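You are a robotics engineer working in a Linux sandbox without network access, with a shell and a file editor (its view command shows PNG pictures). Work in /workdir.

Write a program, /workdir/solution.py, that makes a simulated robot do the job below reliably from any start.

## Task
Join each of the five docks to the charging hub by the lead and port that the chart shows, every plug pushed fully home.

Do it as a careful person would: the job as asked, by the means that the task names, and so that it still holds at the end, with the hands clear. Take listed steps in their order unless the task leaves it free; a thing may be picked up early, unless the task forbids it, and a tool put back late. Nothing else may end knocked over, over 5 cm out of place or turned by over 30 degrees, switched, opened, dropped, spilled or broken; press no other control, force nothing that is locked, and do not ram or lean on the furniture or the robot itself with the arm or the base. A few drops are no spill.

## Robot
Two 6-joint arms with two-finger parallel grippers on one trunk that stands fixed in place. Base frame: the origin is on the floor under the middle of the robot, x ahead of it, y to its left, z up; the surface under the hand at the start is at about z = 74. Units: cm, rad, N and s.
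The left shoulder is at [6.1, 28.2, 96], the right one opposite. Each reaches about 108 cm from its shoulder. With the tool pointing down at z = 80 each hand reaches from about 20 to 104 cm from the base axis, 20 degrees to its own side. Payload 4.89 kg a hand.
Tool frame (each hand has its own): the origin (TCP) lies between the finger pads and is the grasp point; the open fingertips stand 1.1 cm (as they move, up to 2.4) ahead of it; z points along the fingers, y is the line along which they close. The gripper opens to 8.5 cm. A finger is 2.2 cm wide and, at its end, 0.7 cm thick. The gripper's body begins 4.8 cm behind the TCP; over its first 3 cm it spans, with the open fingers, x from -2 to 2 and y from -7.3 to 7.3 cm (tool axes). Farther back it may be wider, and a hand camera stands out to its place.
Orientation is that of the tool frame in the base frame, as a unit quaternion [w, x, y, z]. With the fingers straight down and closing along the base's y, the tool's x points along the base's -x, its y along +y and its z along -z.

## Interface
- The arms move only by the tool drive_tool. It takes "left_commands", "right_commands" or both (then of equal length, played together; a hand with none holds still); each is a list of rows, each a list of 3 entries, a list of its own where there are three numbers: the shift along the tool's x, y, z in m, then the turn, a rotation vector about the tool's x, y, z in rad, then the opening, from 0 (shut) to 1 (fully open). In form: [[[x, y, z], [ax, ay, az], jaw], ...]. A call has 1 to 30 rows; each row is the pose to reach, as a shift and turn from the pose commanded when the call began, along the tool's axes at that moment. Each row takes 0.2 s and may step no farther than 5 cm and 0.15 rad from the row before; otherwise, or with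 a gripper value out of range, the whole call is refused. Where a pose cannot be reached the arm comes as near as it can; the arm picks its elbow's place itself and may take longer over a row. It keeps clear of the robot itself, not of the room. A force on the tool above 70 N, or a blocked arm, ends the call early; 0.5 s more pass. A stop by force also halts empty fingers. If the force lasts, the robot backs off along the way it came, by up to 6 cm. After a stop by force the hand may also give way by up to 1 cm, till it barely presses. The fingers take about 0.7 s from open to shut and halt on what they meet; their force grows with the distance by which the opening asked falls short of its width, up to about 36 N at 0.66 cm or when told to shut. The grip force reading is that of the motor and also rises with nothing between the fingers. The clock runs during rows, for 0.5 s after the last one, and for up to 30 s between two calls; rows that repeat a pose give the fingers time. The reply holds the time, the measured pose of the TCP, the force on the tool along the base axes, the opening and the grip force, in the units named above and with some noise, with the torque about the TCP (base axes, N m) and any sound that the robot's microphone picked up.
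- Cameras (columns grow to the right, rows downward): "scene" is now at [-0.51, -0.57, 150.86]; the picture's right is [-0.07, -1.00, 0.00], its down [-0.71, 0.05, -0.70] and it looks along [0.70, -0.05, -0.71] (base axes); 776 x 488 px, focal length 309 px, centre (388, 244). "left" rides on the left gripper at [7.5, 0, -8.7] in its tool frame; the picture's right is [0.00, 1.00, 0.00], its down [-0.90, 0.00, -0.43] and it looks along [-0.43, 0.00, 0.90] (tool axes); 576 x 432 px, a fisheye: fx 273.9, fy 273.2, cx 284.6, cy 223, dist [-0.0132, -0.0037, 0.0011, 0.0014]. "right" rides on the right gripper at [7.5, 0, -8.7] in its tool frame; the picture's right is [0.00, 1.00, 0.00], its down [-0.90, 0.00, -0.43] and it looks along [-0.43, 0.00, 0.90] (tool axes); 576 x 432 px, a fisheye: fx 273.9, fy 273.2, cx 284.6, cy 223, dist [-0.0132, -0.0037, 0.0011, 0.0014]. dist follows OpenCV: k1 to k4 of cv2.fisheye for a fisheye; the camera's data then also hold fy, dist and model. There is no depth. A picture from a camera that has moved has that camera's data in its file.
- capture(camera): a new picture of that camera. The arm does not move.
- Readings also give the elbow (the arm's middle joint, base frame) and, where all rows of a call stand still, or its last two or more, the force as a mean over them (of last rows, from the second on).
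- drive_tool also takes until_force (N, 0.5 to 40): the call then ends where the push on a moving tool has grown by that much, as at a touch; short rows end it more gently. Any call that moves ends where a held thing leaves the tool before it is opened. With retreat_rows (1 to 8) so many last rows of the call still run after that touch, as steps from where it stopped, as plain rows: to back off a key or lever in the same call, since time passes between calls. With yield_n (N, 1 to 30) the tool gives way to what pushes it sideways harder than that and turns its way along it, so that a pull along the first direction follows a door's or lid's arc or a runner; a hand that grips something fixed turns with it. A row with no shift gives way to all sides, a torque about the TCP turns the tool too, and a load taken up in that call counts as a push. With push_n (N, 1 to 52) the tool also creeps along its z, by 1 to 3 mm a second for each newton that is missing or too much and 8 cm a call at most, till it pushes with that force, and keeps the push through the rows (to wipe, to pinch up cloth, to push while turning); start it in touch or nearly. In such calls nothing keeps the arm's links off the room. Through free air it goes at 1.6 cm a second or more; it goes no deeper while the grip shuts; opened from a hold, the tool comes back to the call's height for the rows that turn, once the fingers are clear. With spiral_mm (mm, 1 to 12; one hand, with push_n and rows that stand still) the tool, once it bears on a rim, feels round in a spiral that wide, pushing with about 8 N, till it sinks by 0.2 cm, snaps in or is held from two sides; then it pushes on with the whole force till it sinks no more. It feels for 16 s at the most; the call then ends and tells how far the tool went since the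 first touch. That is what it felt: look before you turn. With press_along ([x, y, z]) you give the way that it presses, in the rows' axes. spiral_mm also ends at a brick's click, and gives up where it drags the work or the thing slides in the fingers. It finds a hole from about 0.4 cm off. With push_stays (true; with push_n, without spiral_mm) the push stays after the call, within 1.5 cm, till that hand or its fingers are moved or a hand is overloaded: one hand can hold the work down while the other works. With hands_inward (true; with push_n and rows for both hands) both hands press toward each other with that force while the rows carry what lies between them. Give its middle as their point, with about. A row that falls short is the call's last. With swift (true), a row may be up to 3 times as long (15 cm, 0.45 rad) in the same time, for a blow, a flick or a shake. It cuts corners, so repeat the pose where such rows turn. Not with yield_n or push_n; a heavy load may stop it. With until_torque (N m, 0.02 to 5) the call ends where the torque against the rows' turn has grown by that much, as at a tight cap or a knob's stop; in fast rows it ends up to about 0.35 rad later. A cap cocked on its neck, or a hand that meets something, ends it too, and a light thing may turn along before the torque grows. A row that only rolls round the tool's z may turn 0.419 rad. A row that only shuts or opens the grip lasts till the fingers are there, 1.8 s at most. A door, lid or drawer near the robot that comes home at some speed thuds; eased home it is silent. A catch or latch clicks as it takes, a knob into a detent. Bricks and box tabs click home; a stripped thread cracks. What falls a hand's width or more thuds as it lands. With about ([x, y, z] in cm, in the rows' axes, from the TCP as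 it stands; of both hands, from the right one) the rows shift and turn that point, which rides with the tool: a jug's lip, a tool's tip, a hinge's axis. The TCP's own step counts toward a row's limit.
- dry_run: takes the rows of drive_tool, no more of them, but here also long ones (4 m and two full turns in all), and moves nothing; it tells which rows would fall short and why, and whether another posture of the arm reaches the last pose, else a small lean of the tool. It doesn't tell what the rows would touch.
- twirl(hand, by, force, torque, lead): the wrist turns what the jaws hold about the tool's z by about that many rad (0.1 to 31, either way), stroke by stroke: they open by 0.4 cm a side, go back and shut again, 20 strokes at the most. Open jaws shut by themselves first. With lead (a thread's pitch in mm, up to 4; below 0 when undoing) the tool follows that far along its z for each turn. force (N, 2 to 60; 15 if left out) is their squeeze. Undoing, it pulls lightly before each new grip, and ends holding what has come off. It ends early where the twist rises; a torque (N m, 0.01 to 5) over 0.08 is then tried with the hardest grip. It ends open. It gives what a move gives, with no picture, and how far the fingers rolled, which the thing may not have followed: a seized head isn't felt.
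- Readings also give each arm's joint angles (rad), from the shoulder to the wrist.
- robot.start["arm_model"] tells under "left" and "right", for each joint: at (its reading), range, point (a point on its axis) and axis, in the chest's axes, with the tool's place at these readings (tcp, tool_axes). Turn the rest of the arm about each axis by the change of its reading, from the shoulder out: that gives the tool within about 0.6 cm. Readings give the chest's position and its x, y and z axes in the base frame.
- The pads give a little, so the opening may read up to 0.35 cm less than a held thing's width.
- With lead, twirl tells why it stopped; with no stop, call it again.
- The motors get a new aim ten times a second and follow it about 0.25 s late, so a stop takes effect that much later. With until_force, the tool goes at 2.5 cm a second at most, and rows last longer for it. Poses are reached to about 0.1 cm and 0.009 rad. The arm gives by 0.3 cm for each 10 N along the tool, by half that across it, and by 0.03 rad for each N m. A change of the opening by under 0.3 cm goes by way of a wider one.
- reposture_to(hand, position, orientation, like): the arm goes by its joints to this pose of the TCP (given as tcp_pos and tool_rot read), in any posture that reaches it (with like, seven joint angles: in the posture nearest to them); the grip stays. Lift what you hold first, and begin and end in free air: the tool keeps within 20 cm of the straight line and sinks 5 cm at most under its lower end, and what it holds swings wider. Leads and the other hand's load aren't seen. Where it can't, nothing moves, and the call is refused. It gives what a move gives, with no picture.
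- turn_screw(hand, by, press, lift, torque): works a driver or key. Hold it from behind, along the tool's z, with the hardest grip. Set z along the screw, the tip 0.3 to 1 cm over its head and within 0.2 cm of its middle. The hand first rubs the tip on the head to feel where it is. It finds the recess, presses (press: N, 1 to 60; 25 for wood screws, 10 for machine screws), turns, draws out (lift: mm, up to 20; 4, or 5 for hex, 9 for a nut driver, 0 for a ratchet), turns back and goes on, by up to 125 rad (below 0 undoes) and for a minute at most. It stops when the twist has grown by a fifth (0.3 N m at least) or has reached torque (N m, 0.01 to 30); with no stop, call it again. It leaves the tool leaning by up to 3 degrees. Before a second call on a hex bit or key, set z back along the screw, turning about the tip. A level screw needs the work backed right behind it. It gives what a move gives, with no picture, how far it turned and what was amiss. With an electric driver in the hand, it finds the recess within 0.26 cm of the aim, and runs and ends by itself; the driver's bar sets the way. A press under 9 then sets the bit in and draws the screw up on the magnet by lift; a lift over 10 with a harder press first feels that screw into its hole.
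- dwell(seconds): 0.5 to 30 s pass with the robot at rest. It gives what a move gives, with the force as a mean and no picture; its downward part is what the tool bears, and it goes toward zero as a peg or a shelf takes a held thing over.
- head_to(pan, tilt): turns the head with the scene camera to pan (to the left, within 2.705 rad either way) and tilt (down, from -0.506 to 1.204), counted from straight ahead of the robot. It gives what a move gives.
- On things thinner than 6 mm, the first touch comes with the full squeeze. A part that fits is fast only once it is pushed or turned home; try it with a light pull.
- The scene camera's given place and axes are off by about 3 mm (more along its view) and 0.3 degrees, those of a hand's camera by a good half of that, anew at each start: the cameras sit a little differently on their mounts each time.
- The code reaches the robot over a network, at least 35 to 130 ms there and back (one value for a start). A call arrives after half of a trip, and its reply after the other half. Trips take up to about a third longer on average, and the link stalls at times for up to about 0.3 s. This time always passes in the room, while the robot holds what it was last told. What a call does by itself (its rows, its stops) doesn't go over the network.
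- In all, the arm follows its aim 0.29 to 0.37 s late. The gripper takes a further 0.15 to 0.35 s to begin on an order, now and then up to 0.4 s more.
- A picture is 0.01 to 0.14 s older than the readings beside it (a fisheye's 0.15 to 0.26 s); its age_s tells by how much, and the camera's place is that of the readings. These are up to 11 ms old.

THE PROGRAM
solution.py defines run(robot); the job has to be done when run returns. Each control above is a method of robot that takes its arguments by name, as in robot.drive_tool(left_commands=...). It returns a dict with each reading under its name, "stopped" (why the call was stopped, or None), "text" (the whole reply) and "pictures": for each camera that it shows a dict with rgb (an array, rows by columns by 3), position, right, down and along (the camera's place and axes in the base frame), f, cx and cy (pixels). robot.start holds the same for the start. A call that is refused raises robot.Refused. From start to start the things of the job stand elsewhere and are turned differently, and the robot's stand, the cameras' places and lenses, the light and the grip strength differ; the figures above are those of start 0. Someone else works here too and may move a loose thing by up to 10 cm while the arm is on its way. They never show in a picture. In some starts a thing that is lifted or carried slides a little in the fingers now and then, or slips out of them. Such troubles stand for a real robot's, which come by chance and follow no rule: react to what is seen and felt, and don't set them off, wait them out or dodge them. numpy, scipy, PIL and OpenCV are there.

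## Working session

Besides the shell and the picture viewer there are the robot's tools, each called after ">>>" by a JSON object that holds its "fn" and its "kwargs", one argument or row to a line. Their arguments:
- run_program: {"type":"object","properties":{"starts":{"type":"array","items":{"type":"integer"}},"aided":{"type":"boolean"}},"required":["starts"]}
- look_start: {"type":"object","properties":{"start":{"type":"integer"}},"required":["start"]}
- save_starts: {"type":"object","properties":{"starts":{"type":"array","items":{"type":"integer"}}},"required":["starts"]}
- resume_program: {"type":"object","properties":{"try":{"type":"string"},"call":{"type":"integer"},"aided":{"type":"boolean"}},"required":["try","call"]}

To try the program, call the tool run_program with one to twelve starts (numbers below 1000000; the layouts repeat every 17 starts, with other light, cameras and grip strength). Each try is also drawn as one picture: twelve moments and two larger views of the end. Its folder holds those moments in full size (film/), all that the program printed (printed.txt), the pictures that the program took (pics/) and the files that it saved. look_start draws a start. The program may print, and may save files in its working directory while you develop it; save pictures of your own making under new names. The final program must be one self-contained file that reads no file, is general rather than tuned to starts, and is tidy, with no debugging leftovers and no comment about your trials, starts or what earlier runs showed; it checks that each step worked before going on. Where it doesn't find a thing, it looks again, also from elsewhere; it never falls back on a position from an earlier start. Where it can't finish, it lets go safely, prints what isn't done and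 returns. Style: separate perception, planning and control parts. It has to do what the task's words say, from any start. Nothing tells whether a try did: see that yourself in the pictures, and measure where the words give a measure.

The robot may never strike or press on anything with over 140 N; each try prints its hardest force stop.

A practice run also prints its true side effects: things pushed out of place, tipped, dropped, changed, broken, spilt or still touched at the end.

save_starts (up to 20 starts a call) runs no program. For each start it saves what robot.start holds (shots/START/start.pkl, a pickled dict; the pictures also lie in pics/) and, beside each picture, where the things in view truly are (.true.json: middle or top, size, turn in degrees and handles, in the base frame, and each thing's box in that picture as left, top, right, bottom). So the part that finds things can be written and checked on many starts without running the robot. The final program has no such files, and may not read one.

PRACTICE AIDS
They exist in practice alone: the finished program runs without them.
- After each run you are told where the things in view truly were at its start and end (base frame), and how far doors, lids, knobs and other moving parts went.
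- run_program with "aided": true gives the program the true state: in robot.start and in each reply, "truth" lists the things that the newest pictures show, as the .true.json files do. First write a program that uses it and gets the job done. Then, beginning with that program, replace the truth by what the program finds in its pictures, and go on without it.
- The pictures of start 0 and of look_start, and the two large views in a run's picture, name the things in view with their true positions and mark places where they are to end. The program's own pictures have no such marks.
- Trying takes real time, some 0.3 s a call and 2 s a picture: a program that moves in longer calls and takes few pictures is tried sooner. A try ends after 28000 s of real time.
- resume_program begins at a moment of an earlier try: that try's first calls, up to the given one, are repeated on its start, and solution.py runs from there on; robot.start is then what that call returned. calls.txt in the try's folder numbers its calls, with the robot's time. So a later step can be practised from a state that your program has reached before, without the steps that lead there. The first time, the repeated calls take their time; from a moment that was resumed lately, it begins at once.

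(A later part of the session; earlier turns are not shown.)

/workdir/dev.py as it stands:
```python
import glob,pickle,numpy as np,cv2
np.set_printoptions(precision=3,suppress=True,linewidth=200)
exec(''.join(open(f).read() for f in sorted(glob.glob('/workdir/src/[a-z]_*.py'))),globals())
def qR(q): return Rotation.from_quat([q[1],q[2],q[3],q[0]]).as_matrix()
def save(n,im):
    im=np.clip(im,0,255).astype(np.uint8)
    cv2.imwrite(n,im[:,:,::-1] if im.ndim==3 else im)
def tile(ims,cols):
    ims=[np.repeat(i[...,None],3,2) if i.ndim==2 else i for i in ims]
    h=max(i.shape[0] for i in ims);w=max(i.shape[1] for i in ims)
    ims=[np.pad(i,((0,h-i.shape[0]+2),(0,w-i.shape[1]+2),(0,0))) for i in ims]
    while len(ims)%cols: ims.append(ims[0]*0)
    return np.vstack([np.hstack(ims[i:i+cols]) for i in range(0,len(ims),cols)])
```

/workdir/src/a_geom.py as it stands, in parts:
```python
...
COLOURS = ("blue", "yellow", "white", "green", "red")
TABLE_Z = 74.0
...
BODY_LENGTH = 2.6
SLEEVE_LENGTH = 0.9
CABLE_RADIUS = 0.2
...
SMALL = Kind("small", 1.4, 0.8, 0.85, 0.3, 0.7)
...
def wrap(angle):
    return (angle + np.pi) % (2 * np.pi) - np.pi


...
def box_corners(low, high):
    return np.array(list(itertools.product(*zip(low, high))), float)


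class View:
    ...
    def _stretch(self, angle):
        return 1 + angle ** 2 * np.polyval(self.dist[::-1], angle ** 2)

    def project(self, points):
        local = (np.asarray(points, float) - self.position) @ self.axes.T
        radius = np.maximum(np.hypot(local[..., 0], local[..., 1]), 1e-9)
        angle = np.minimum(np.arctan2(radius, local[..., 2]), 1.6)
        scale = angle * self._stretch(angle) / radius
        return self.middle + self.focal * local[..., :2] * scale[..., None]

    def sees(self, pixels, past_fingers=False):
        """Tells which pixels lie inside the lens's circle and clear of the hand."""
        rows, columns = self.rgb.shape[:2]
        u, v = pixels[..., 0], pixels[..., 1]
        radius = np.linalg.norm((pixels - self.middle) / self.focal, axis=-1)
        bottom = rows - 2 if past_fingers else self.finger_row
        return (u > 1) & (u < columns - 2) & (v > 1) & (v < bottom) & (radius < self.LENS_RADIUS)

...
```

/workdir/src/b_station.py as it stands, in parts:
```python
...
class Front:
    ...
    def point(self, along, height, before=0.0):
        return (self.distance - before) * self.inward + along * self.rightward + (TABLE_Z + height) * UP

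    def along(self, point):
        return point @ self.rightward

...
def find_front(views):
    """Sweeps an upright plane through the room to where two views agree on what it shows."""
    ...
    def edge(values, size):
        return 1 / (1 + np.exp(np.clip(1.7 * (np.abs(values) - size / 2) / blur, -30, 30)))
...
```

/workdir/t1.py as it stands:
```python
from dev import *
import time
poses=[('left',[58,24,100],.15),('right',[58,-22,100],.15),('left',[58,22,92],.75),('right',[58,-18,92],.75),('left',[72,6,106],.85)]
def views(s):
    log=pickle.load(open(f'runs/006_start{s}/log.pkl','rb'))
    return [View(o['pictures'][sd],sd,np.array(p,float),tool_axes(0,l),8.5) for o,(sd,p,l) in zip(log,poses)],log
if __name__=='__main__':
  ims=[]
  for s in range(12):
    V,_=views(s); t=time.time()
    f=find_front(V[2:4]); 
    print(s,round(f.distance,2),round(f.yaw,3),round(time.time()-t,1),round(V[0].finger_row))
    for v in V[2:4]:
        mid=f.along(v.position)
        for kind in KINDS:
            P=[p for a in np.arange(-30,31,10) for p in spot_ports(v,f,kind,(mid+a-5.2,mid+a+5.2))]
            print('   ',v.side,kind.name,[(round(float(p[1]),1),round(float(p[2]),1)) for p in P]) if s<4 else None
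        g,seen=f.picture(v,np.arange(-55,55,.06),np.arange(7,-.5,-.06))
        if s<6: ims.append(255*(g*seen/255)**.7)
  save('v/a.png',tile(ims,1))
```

View /workdir/v/a.png

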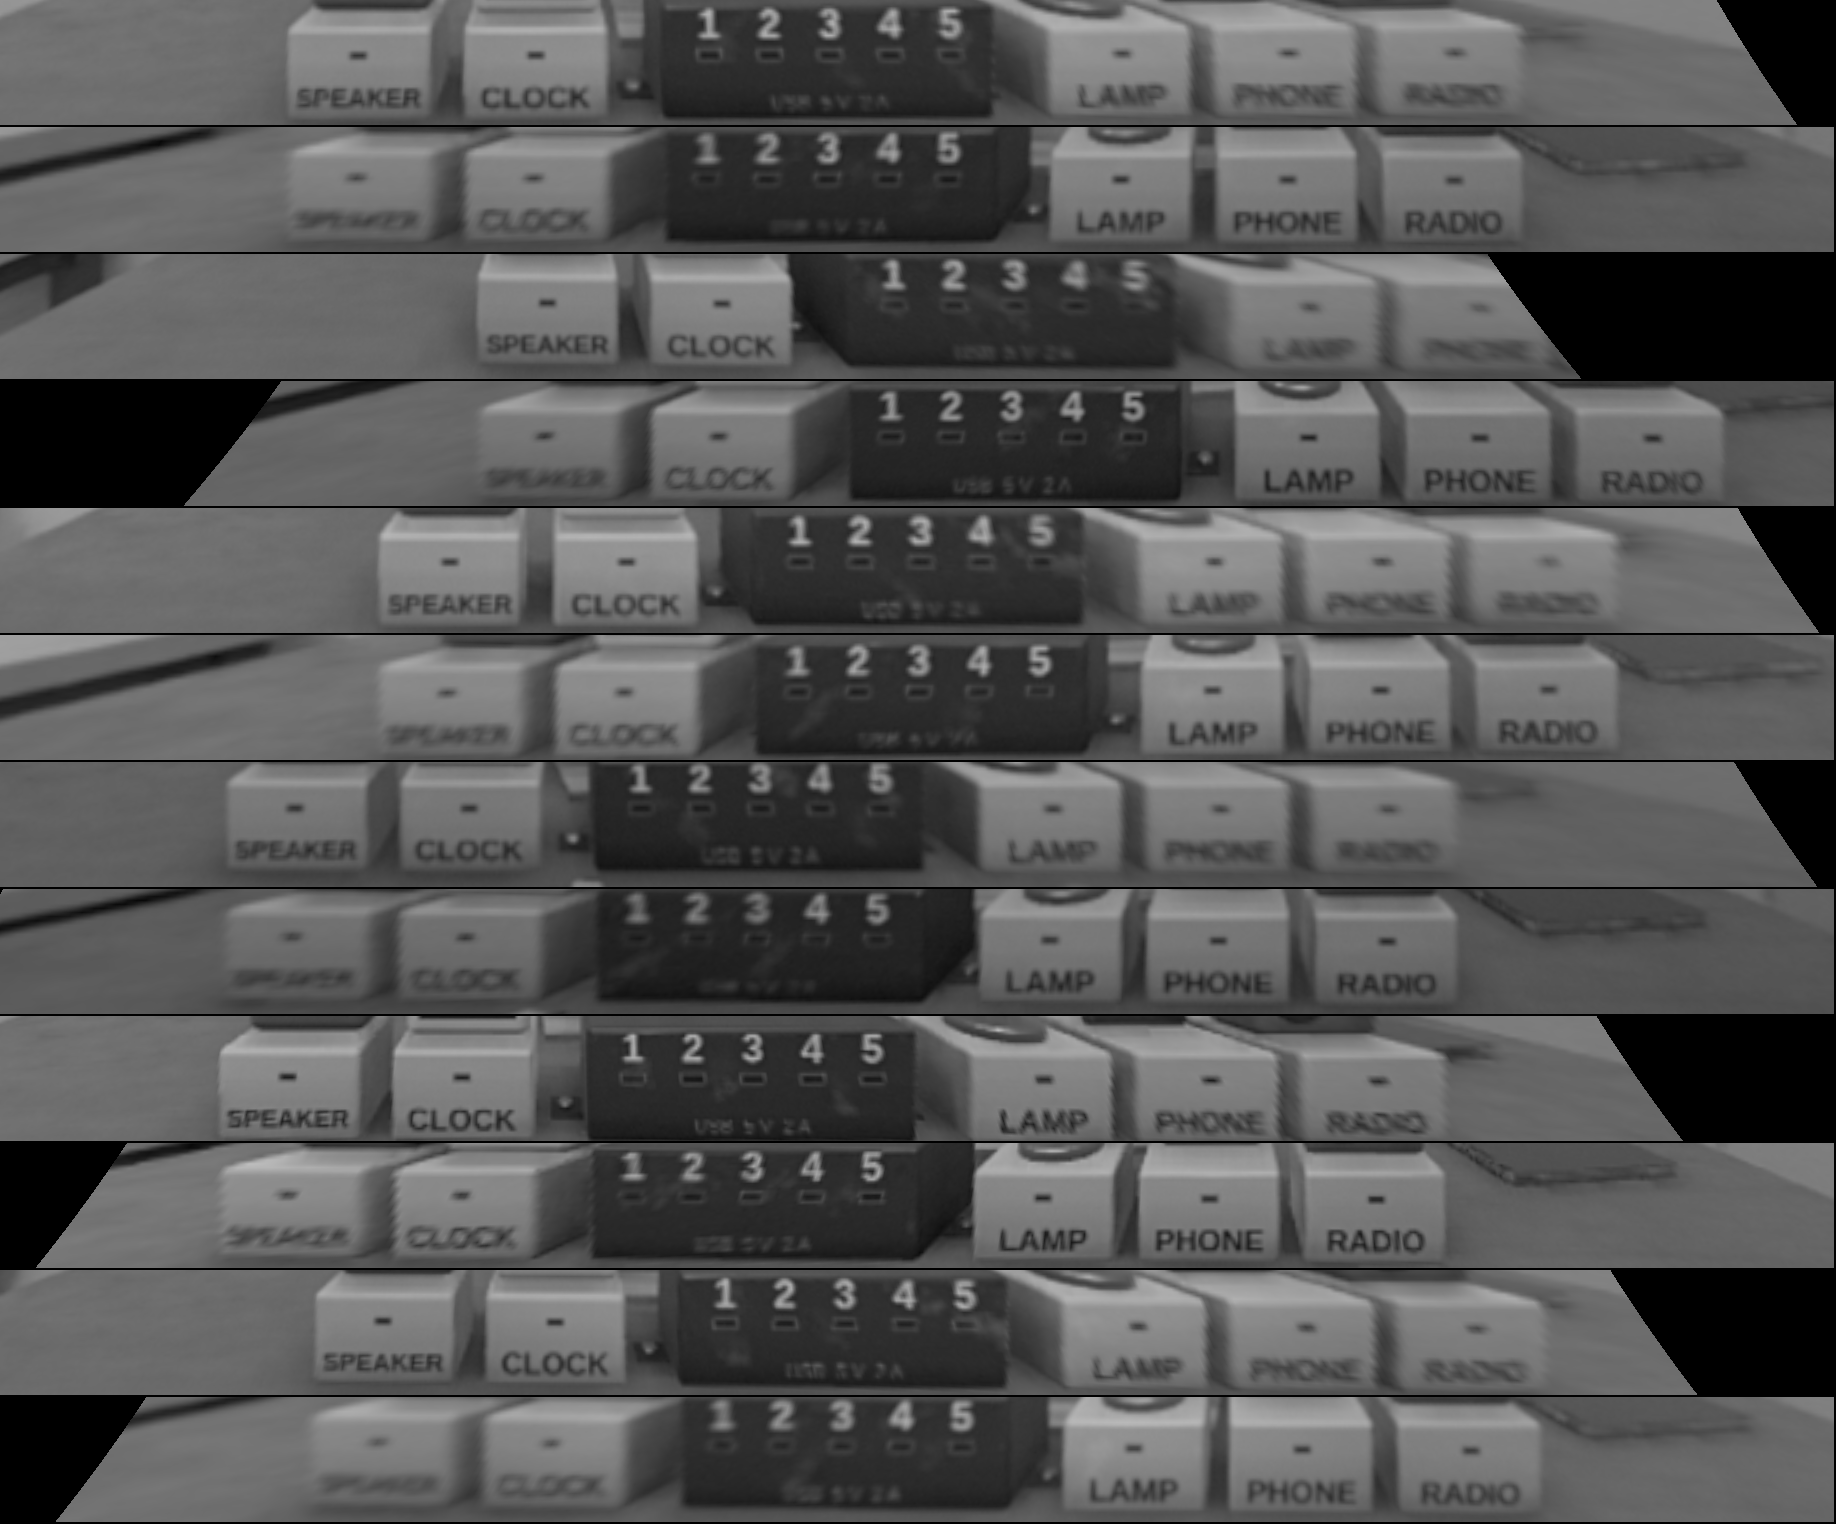

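```bash
cd /workdir; python3 - <<'E'
import re
s=open('src/a_geom.py').read()
s=s.replace('''    def sees(self''','''    def rays(self, pixels):
        flat = (np.asarray(pixels, float) - self.middle) / self.focal
        radius = np.maximum(np.linalg.norm(flat, axis=-1, keepdims=True), 1e-9)
        angle = radius
        for _ in range(4):
            angle = radius / self._stretch(angle)
        return np.concatenate([flat * np.sin(angle) / radius, np.cos(angle)], axis=-1) @ self.axes

    def on_level(self, pixels, z):
        """Where the rays of these pixels meet the level plane at z, and how far away that is."""
        rays = self.rays(pixels)
        distance = (z - self.position[2]) / np.minimum(rays[..., 2], -0.05)
        return self.position + rays * distance[..., None], distance

    def pixels(self):
        return np.indices(self.rgb.shape[:2])[::-1].transpose(1, 2, 0).astype(float)

    def sees(self''')
open('src/a_geom.py','w').write(s)
E
cat > src/d_leads.py <<'E'


# ---------------------------------------------------------------------------
# Perception: the leads and their plugs
# ---------------------------------------------------------------------------

def ramp(values, low, high):
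    return np.clip((values - low) / (high - low), 0.0, 1.0)


def colour_shares(relative):
    """How much of each lead colour there is in RGB values given relative to a grey ground."""
    r, g, b = np.moveaxis(np.log(np.maximum(relative, 0.0) + 0.15), -1, 0)
    warmth = (g - b) / np.maximum(r - b, 0.05)
    coolness = (g - r) / np.maximum(b - r, 0.05)
    return {
        "blue": ramp(b - r, 0.2, 0.9) * ramp(-coolness, -1.0, -0.8),
        "green": ramp(g - r, 0.1, 0.6) * ramp(coolness, 0.9, 1.1) * ramp(g - b, 0.0, 0.1),
        "red": ramp(r - g, 0.2, 0.9) * ramp(-warmth, -0.5, -0.35),
        "yellow": ramp(g - b, 0.25, 0.95) * ramp(warmth, 0.35, 0.5) * ramp(-warmth, -1.25, -1.05),
    }


class LeadPicture:
    """A view of the table in front of the hub, split up by the colours of the leads."""

    def __init__(self, view, front):
        self.view = view
        pixels = view.pixels()
        points, self.distance = view.on_level(pixels, TABLE_Z + 0.45)
        before = front.before(points)
        self.table = view.sees(pixels) & (before > 0.6) & (before < 50) & (np.abs(front.along(points)) < 62)
        rgb = cv2.GaussianBlur(view.rgb, (0, 0), 0.6)
        ground = np.median(rgb[self.table], axis=0) if self.table.any() else rgb.mean(axis=(0, 1))
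        relative = rgb / ground
        self.brightness = relative.min(axis=2)
        coarse = np.where(self.table, self.brightness, 1.0)[::6, ::6]
        shade = cv2.resize(ndimage.percentile_filter(coarse, 40, 13), self.table.shape[::-1])
        self.shares = colour_shares(relative)
        tinted = np.clip(3 * sum(self.shares.values()), 0, 1)
        self.shares["white"] = ramp(self.brightness / shade, 1.2, 1.7) * (1 - tinted)

    def others(self, colour):
        return np.max([share for name, share in self.shares.items() if name != colour], axis=0)

    def thick_spots(self, colour):
        """Points on the table where this colour is too thick to be a cable, thickest first."""
        mask = ((self.shares[colour] > 0.5) & self.table).astype(np.uint8)
        radius = cv2.distanceTransform(mask, cv2.DIST_L2, 5) * self.distance / self.view.focal[0]
        labels, count = ndimage.label((radius > 0.36) & (self.distance < 55))
        spots = []
        for label, window in enumerate(ndimage.find_objects(labels), 1):
            part = radius[window] * (labels[window] == label)
            row, column = ndimage.center_of_mass(part > 0.75 * part.max())
            pixel = np.array([column + window[1].start, row + window[0].start])
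            if part.max() < 1.6:
                spots.append((part.max(), self.view.on_level(pixel, TABLE_Z + 0.45)[0]))
        return [point for _, point in sorted(spots, key=lambda spot: -spot[0])]


@dataclass
class Plug:
    """A plug's pose: the middle of its body, its heading, and how it is pitched and rolled."""
    colour: str
    kind: Kind
    centre: np.ndarray
    yaw: float
    pitch: float = 0.0
    roll: float = 0.0
    misfit: float = 1.0

    @property
    def axes(self):
        return Rotation.from_euler("ZYX", [self.yaw, self.pitch, self.roll]).as_matrix()

    @property
    def key(self):
        return self.colour, self.kind

    def place(self, local):
        return self.centre + np.asarray(local) @ self.axes.T


def plug_parts(kind):
    """Corner points of a plug's convex parts in its own axes: body, sleeve, cable and shell."""
    half = np.array([BODY_LENGTH, kind.width, kind.height]) / 2
    insets = 0.12 * (1 - np.eye(3))
    body = np.vstack([box_corners(inset - half, half - inset) for inset in insets])

    def rod(*rings):
        angles = np.arange(8) * np.pi / 4
        return np.array([[x, r * np.cos(a), r * np.sin(a)] for x, r in rings for a in angles])

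    end = -half[0] - SLEEVE_LENGTH
    shell = np.array([kind.shell_length, kind.shell_width / 2, kind.shell_height / 2])
    return (body, rod((-half[0] + 0.2, 0.34), (end, 0.27)),
            rod((end + 0.2, CABLE_RADIUS), (end - 1.0, CABLE_RADIUS)),
            box_corners([half[0] - 0.2, -shell[1], -shell[2]], shell + [half[0], 0, 0]))


PLUG_PARTS = {kind: plug_parts(kind) for kind in KINDS}


def cover(corners, pixels):
    """How much of each pixel the convex hull of the projected corners covers."""
    hull = cv2.convexHull(corners.astype(np.float32), returnPoints=False)[:, 0]
    hull = corners[hull]
    edges = np.roll(hull, -1, axis=0) - hull
    normals = edges[:, ::-1] * [1, -1] / np.maximum(np.linalg.norm(edges, axis=1, keepdims=True), 1e-9)
    outside = (pixels @ normals.T - (hull * normals).sum(axis=1)).max(axis=1)
    return 0.5 - 0.5 * np.tanh(outside)


class Outline:
    """Compares a plug's outline with its colour in some pictures, near a given point."""

    def __init__(self, pictures, colour, near, reach=3.4, past_fingers=False):
        self.patches = []
        for picture in pictures:
            view = picture.view
            radius = reach * view.focal[0] / np.linalg.norm(near - view.position)
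            stride = max(1, round(radius / 32))
            offsets = np.arange(-int(radius), int(radius) + 1, stride)
            offsets = np.stack(np.meshgrid(offsets, offsets), axis=-1).reshape(-1, 2)
            pixels = np.round(view.project(near)).astype(int) + offsets[np.hypot(*offsets.T) < radius]
            pixels = pixels[view.sees(pixels, past_fingers)]
            at = pixels[:, 1], pixels[:, 0]
            known = 1 - picture.others(colour)[at]
            if not past_fingers:
                known *= np.where(picture.table[at], 1.0, 0.0 if colour == "white" else 1.0)
            self.patches.append((view, pixels.astype(float), picture.shares[colour][at], known))

    def _layers(self, plug):
        parts = [plug.place(part) for part in PLUG_PARTS[plug.kind]]
        for view, pixels, share, known in self.patches:
            body, sleeve, cable, shell = (cover(view.project(part), pixels) for part in parts)
            drawn = np.maximum(body, np.maximum(sleeve, cable))
            if plug.colour == "white":
                drawn = np.maximum(drawn, np.minimum(shell, share))
            yield drawn, share, known

    def residuals(self, plug):
        return np.concatenate([(drawn - share) * known for drawn, share, known in self._layers(plug)])

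    def misfit(self, plug):
        """The squared mismatch as a share of the plug's area in the pictures."""
        area = sum((drawn * known).sum() for drawn, _, known in self._layers(plug))
        return (self.residuals(plug) ** 2).sum() / max(area, 1.0) if area > 20 else 9.0

    def fit(self, build, start, priors=None, rounds=12):
        """The plug build(values) that fits best; priors(values) adds residuals."""
        def residuals(values):
            extra = priors(values) if priors else []
            return np.concatenate([self.residuals(build(values)), extra])

        def jacobian(values):
            base = residuals(values)
            return np.stack([(residuals(values + step) - base) / 0.01
                             for step in 0.01 * np.eye(len(values))], axis=1)

        result = least_squares(residuals, np.asarray(start, float), jacobian, x_scale="jac",
                               max_nfev=rounds, xtol=1e-4, ftol=1e-3, method="lm")
        plug = build(result.x)
        plug.yaw = wrap(plug.yaw)
        plug.misfit = self.misfit(plug)
        return plug


def resting_height(kind, roll):
    return TABLE_Z + (kind.height * abs(np.cos(roll)) + kind.width * abs(np.sin(roll))) / 2


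def fit_lying_plug(pictures, colour, near):
    """The plug that best explains a thick spot if it rests on the table, flat or on edge."""
    outline = Outline(pictures, colour, near)

    def lying(kind, roll):
        return lambda v: Plug(colour, kind, np.array([v[0], v[1], resting_height(kind, roll)]), v[2], 0.0, roll)

    yaws = sorted(np.arange(16) * np.pi / 8, key=lambda yaw: outline.misfit(lying(SMALL, 0.0)([*near[:2], yaw])))
    starts = [yaws[0], yaws[0] + np.pi] + [y for y in yaws[1:4] if abs(np.sin(y - yaws[0])) > 0.6][:1]
    rough = min((outline.fit(lying(SMALL, 0.0), [*near[:2], yaw], rounds=8) for yaw in starts),
                key=lambda plug: plug.misfit)
    fits = [outline.fit(lying(kind, roll), [*rough.centre[:2], rough.yaw])
            for kind in KINDS for roll in (0.0, np.pi / 2)]
    return min(fits, key=lambda plug: plug.misfit + 0.02 * plug.roll)
E
cat > t2.py <<'E'
from dev import *
from t1 import views
import time
ims=[];errs=[]
for s in range(12):
    V,log=views(s); f=find_front(V[2:4])
    truth={t['name']:t for o in log for t in o['truth']}
    for v in V[:2]:
        t=time.time(); P=LeadPicture(v,f); out=[]
        for c in COLOURS:
            for sp in P.thick_spots(c):
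                p=fit_lying_plug([P],c,sp)
                tt=min((truth[f'{c} {k.name} plug'] for k in KINDS),key=lambda t:np.linalg.norm(t['centre']-p.centre))
                e=p.centre-tt['centre']; ey=np.degrees(wrap(2*(p.yaw-np.radians(tt['yaw']+90)))/2)
                dist=np.linalg.norm(p.centre-v.position)
                bad=np.linalg.norm(e)>0.9 or abs(ey)>6 or p.kind.name not in tt['name'] or p.roll>0 or abs(p.yaw)>1.2
                errs.append((dist,p.misfit,ey,bad))
                if bad: print(s,v.side,c,p.kind.name,tt['name'].split()[1],p.centre[:2].round(0),e[:2].round(1),'yaw',round(ey),round(p.yaw,1),'roll',round(p.roll,1),'mis',round(p.misfit,2),'d',round(dist))
        if s in (1,3,8):
            sh=P.shares; col=dict(blue=(0,0,255),red=(255,0,0),green=(0,255,0),yellow=(255,255,0),white=(255,255,255))
            ims.append((sum(sh[c][...,None]*col[c] for c in COLOURS)+40*P.table[...,None])[:280])
errs=np.array(errs,float); print(len(errs),time.time()-t,'misfit good',np.percentile(errs[errs[:,3]==0,1],[10,50,90,100]),'yaw sd',errs[errs[:,3]==0,2].std())
save('v/a.png',tile(ims,2))
E
python3 t2.py
```

```text
0 left blue small wide [78. 34.] [-0.4 -0.1] yaw 0 0.1 roll 0.0 mis 0.26 d 45
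0 left red small wide [77.  1.] [-0. -0.] yaw 1 0.2 roll 0.0 mis 0.05 d 49
0 right yellow small wide [70. 15.] [ 0.1 -0.2] yaw 2 0.6 roll 0.0 mis 0.05 d 54
0 right red small wide [77.  1.] [ 0.1 -0.1] yaw 1 0.2 roll 0.0 mis 0.08 d 49
1 left red small wide [69. -6.] [0.2 0. ] yaw -1 -0.0 roll 0.0 mis 0.04 d 49
1 right red small wide [69. -6.] [-0.1 -0.1] yaw 0 -0.0 roll 0.0 mis 0.03 d 42
2 left white small small [ 58. -15.] [-18.3   8.6] yaw 87 -1.9 roll 1.6 mis 0.63 d 51
2 left red small wide [79. -1.] [-0.1 -0.1] yaw 1 -0.2 roll 0.0 mis 0.12 d 51
2 right blue small wide [66. 17.] [-0.4 -0.1] yaw 2 0.4 roll 0.0 mis 0.04 d 54
2 right yellow small small [79. 10.] [-0.4  0.1] yaw 39 -2.6 roll 0.0 mis 0.1 d 55
2 right white small wide [ 78. -16.] [-0.3 -0. ] yaw 1 -0.2 roll 0.0 mis 0.25 d 44
3 left white small wide [69.  3.] [ 0.2 -0.6] yaw -4 0.3 roll 0.0 mis 0.05 d 44
3 right red small wide [78.  1.] [0.  0.1] yaw 1 0.3 roll 0.0 mis 0.15 d 50
4 left blue wide wide [56. 30.] [-9.1 -1.8] yaw -60 -0.9 roll 0.0 mis 0.66 d 35
4 left white small wide [61. -2.] [-0.4  0.3] yaw -3 0.1 roll 0.0 mis 0.05 d 44
4 left red small wide [70. 10.] [-0.8  0.1] yaw 0 0.3 roll 0.0 mis 0.05 d 42
4 right white small wide [62. -2.] [0.1 0.1] yaw 2 0.2 roll 0.0 mis 0.05 d 41
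4 right red small wide [71.  9.] [-0.1 -0.3] yaw 0 0.4 roll 0.0 mis 0.05 d 50
5 left white small wide [73. -9.] [-0.3  0. ] yaw -3 -0.3 roll 0.0 mis 0.06 d 53
5 left red small wide [74. 11.] [-0.4  0.1] yaw 1 -0.4 roll 0.0 mis 0.06 d 44
5 right yellow small wide [66. 17.] [-0.   0.6] yaw 2 0.3 roll 0.0 mis 0.06 d 53
5 right white wide small [ 59. -26.] [-12.2  -9.6] yaw 52 0.7 roll 0.0 mis 0.11 d 35
5 right red small wide [75. 11.] [0.1 0.6] yaw 2 -0.3 roll 0.0 mis 0.06 d 53
6 left white small wide [64.  1.] [-0.3 -0.5] yaw -3 0.1 roll 0.0 mis 0.05 d 43
6 left red small wide [74. 11.] [-0.3 -0.2] yaw 0 -0.2 roll 0.0 mis 0.05 d 43
6 right white small wide [64.  1.] [-0.1  0.1] yaw 2 0.2 roll 0.0 mis 0.05 d 43
6 right red small wide [74. 11.] [-0.2 -0.2] yaw 2 -0.2 roll 0.0 mis 0.05 d 53
7 left white small wide [62. -0.] [-0.2 -0.2] yaw -3 0.1 roll 0.0 mis 0.04 d 43
7 left red small wide [75.  4.] [-0.3  0.1] yaw 0 -0.3 roll 0.0 mis 0.05 d 47
7 right white small wide [62. -0.] [0.2 0. ] yaw 2 0.2 roll 0.0 mis 0.06 d 42
7 right red small wide [76.  4.] [ 0.1 -0.2] yaw 2 -0.3 roll 0.0 mis 0.04 d 50
8 right yellow small wide [73.  5.] [-0.1 -0. ] yaw 2 -0.2 roll 0.0 mis 0.06 d 49
8 right red small small [78. -4.] [0.4 0.1] yaw 6 -0.1 roll 0.0 mis 0.13 d 47
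9 left red small wide [66.  3.] [-0.1 -0.1] yaw -1 0.1 roll 0.0 mis 0.04 d 43
9 right white small wide [61. -1.] [-0.2  0.1] yaw 3 -0.2 roll 0.0 mis 0.04 d 41
9 right white small small [60. -9.] [-0.2 -0.1] yaw 1 -0.2 roll 1.6 mis 0.06 d 37
9 right red small wide [66.  3.] [-0.3 -0.1] yaw 0 0.1 roll 0.0 mis 0.05 d 45
10 left red small wide [69.  7.] [ 0.  -0.3] yaw 1 -0.1 roll 0.0 mis 0.04 d 42
10 right white small wide [75.  6.] [-0.2  0. ] yaw 3 0.1 roll 0.0 mis 0.07 d 50
10 right red small wide [69.  7.] [-0.3 -0.3] yaw 1 -0.1 roll 0.0 mis 0.06 d 48
11 left white small wide [ 62. -10.] [ 0.  -0.2] yaw -4 0.2 roll 0.0 mis 0.04 d 49
11 left red small wide [70. 12.] [-0.2 -0. ] yaw 0 -0.2 roll 0.0 mis 0.04 d 41
11 right yellow small wide [63. 17.] [ 0.1 -0.9] yaw 3 0.1 roll 0.0 mis 0.07 d 53
11 right red small wide [71. 11.] [ 0.  -0.8] yaw 1 -0.2 roll 0.0 mis 0.05 d 51
181 0.9958412647247314 misfit good [0.021 0.051 0.088 0.246] yaw sd 1.6352083641708106
```

View /workdir/v/a.png

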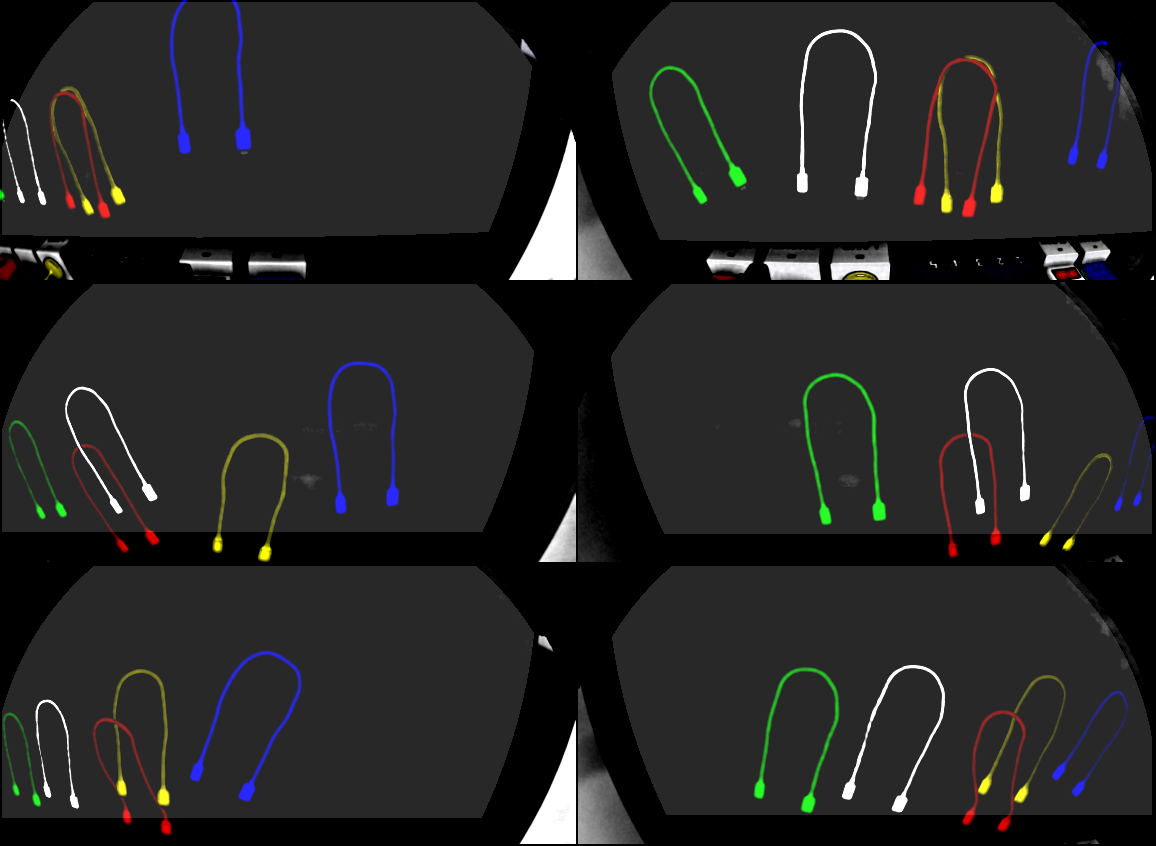

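```bash
cd /workdir && ls -la && wc -l src/* && cat src/a_geom.py
```

```text
total 68
drwxr-xr-x  8 agent agent 4096 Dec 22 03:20 .
drwxr-xr-x 22 root  root  4096 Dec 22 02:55 ..
-rw-r--r--  1 agent agent  736 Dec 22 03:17 dev.py
-rw-r--r--  1 agent agent 1731 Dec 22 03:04 exp_head.py
-rw-r--r--  1 agent agent 1860 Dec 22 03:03 lib.py
-rw-r--r--  1 agent agent  604 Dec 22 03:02 mm.py
-rw-r--r--  1 agent agent  840 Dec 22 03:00 mont.py
drwxr-xr-x  2 agent agent 4096 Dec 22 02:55 pics
drwxr-xr-x 18 agent agent 4096 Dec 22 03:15 runs
drwxr-xr-x 19 agent agent 4096 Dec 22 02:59 shots
-rw-r--r--  1 agent agent 3531 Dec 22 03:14 solution.py
drwxr-xr-x  2 agent agent 4096 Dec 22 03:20 src
drwxr-xr-x  3 agent agent 4096 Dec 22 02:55 start0
-rw-r--r--  1 agent agent 1009 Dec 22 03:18 t1.py
-rw-r--r--  1 agent agent 1444 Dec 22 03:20 t2.py
drwxr-xr-x  2 agent agent 4096 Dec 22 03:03 v
  140 src/a_geom.py
  100 src/b_station.py
  186 src/d_leads.py
  426 total
"""Joins five docks to a charging hub by the leads and ports that a chart shows.

Lengths are in cm, angles in rad and forces in N, in the robot's base frame.
The parts: geometry, perception, planning, control, and the job that uses them.
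"""
import itertools
from dataclasses import dataclass, field

import cv2
import numpy as np
from scipy import ndimage
from scipy.optimize import least_squares, linear_sum_assignment
from scipy.spatial.transform import Rotation

# ---------------------------------------------------------------------------
# Dimensions and geometry
# ---------------------------------------------------------------------------

UP = np.array([0.0, 0.0, 1.0])
SIDES = {"left": 1.0, "right": -1.0}
COLOURS = ("blue", "yellow", "white", "green", "red")
TABLE_Z = 74.0
PORT_HEIGHT = 4.0
BODY_LENGTH = 2.6
SLEEVE_LENGTH = 0.9
CABLE_RADIUS = 0.2
FINGER_REACH = 2.4
FINGER_WIDTH = 2.2
FINGER_THICKNESS = 0.7
FULL_OPENING = 8.5


@dataclass(frozen=True)
class Kind:
    """The shape of a plug: its moulded body and the metal shell ahead of it."""
    name: str
    width: float
    height: float
    shell_width: float
    shell_height: float
    shell_length: float


WIDE = Kind("wide", 1.7, 0.9, 1.2, 0.45, 0.9)
SMALL = Kind("small", 1.4, 0.8, 0.85, 0.3, 0.7)
KINDS = (WIDE, SMALL)


def turn(axis, angle):
    return Rotation.from_euler(axis, angle).as_matrix()


def heading(yaw):
    return np.array([np.cos(yaw), np.sin(yaw), 0.0])


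def wrap(angle):
    return (angle + np.pi) % (2 * np.pi) - np.pi


def tool_axes(yaw, lean, roll=0.0):
    """Tool axes for fingers that point down, leant forward toward the heading yaw."""
    return turn("z", yaw) @ turn("x", roll) @ turn("y", -lean) @ np.diag([-1.0, 1.0, -1.0])


def box_corners(low, high):
    return np.array(list(itertools.product(*zip(low, high))), float)


class View:
    """A picture from a hand's fisheye camera, with that camera's place and axes."""

    LENS_RADIUS = 1.07

    def __init__(self, picture, side, tcp, tool, opening):
        self.rgb = np.asarray(picture["rgb"], np.float32)
        self.side, self.tcp, self.tool = side, tcp, tool
        self.focal = np.array([picture["f"], picture["fy"]], float)
        self.middle = np.array([picture["cx"], picture["cy"]], float)
        self.dist = np.asarray(picture["dist"], float)
        u, _, vt = np.linalg.svd(np.array([picture[k] for k in ("right", "down", "along")], float))
        self.given = np.asarray(picture["position"], float), u @ vt
        self.remount(np.zeros(6))
        reach = FINGER_REACH - 1.2 * (opening / FULL_OPENING) ** 3
        tip = tcp + tool @ [FINGER_WIDTH / 2, opening / 2, reach]
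        self.finger_row = self.project(tip)[1] - 7

    def remount(self, mount):
        """Corrects the given camera pose by a shift and a turn in the camera's own axes."""
        position, axes = self.given
        self.position = position + mount[:3] @ axes
        self.axes = Rotation.from_rotvec(mount[3:]).as_matrix() @ axes
        return self

    def _stretch(self, angle):
        return 1 + angle ** 2 * np.polyval(self.dist[::-1], angle ** 2)

    def project(self, points):
        local = (np.asarray(points, float) - self.position) @ self.axes.T
        radius = np.maximum(np.hypot(local[..., 0], local[..., 1]), 1e-9)
        angle = np.minimum(np.arctan2(radius, local[..., 2]), 1.6)
        scale = angle * self._stretch(angle) / radius
        return self.middle + self.focal * local[..., :2] * scale[..., None]

    def rays(self, pixels):
        flat = (np.asarray(pixels, float) - self.middle) / self.focal
        radius = np.maximum(np.linalg.norm(flat, axis=-1, keepdims=True), 1e-9)
        angle = radius
        for _ in range(4):
            angle = radius / self._stretch(angle)
        return np.concatenate([flat * np.sin(angle) / radius, np.cos(angle)], axis=-1) @ self.axes

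    def on_level(self, pixels, z):
        """Where the rays of these pixels meet the level plane at z, and how far away that is."""
        rays = self.rays(pixels)
        distance = (z - self.position[2]) / np.minimum(rays[..., 2], -0.05)
        return self.position + rays * distance[..., None], distance

    def pixels(self):
        return np.indices(self.rgb.shape[:2])[::-1].transpose(1, 2, 0).astype(float)

    def sees(self, pixels, past_fingers=False):
        """Tells which pixels lie inside the lens's circle and clear of the hand."""
        rows, columns = self.rgb.shape[:2]
        u, v = pixels[..., 0], pixels[..., 1]
        radius = np.linalg.norm((pixels - self.middle) / self.focal, axis=-1)
        bottom = rows - 2 if past_fingers else self.finger_row
        return (u > 1) & (u < columns - 2) & (v > 1) & (v < bottom) & (radius < self.LENS_RADIUS)

    def sample(self, points, image=None, past_fingers=False):
        """The picture's values at a grid of points in the room, and which of them are seen."""
        pixels = self.project(points).astype(np.float32)
        source = self.rgb if image is None else image
        values = cv2.remap(source, pixels[..., 0], pixels[..., 1], cv2.INTER_LINEAR)
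        return values, self.sees(pixels, past_fingers)


def grid(origin, across, down, columns, rows):
    """Points origin + c * across + r * down, as an array of rows by columns by 3."""
    return origin + np.multiply.outer(rows, down)[:, None] + np.multiply.outer(columns, across)[None]
```

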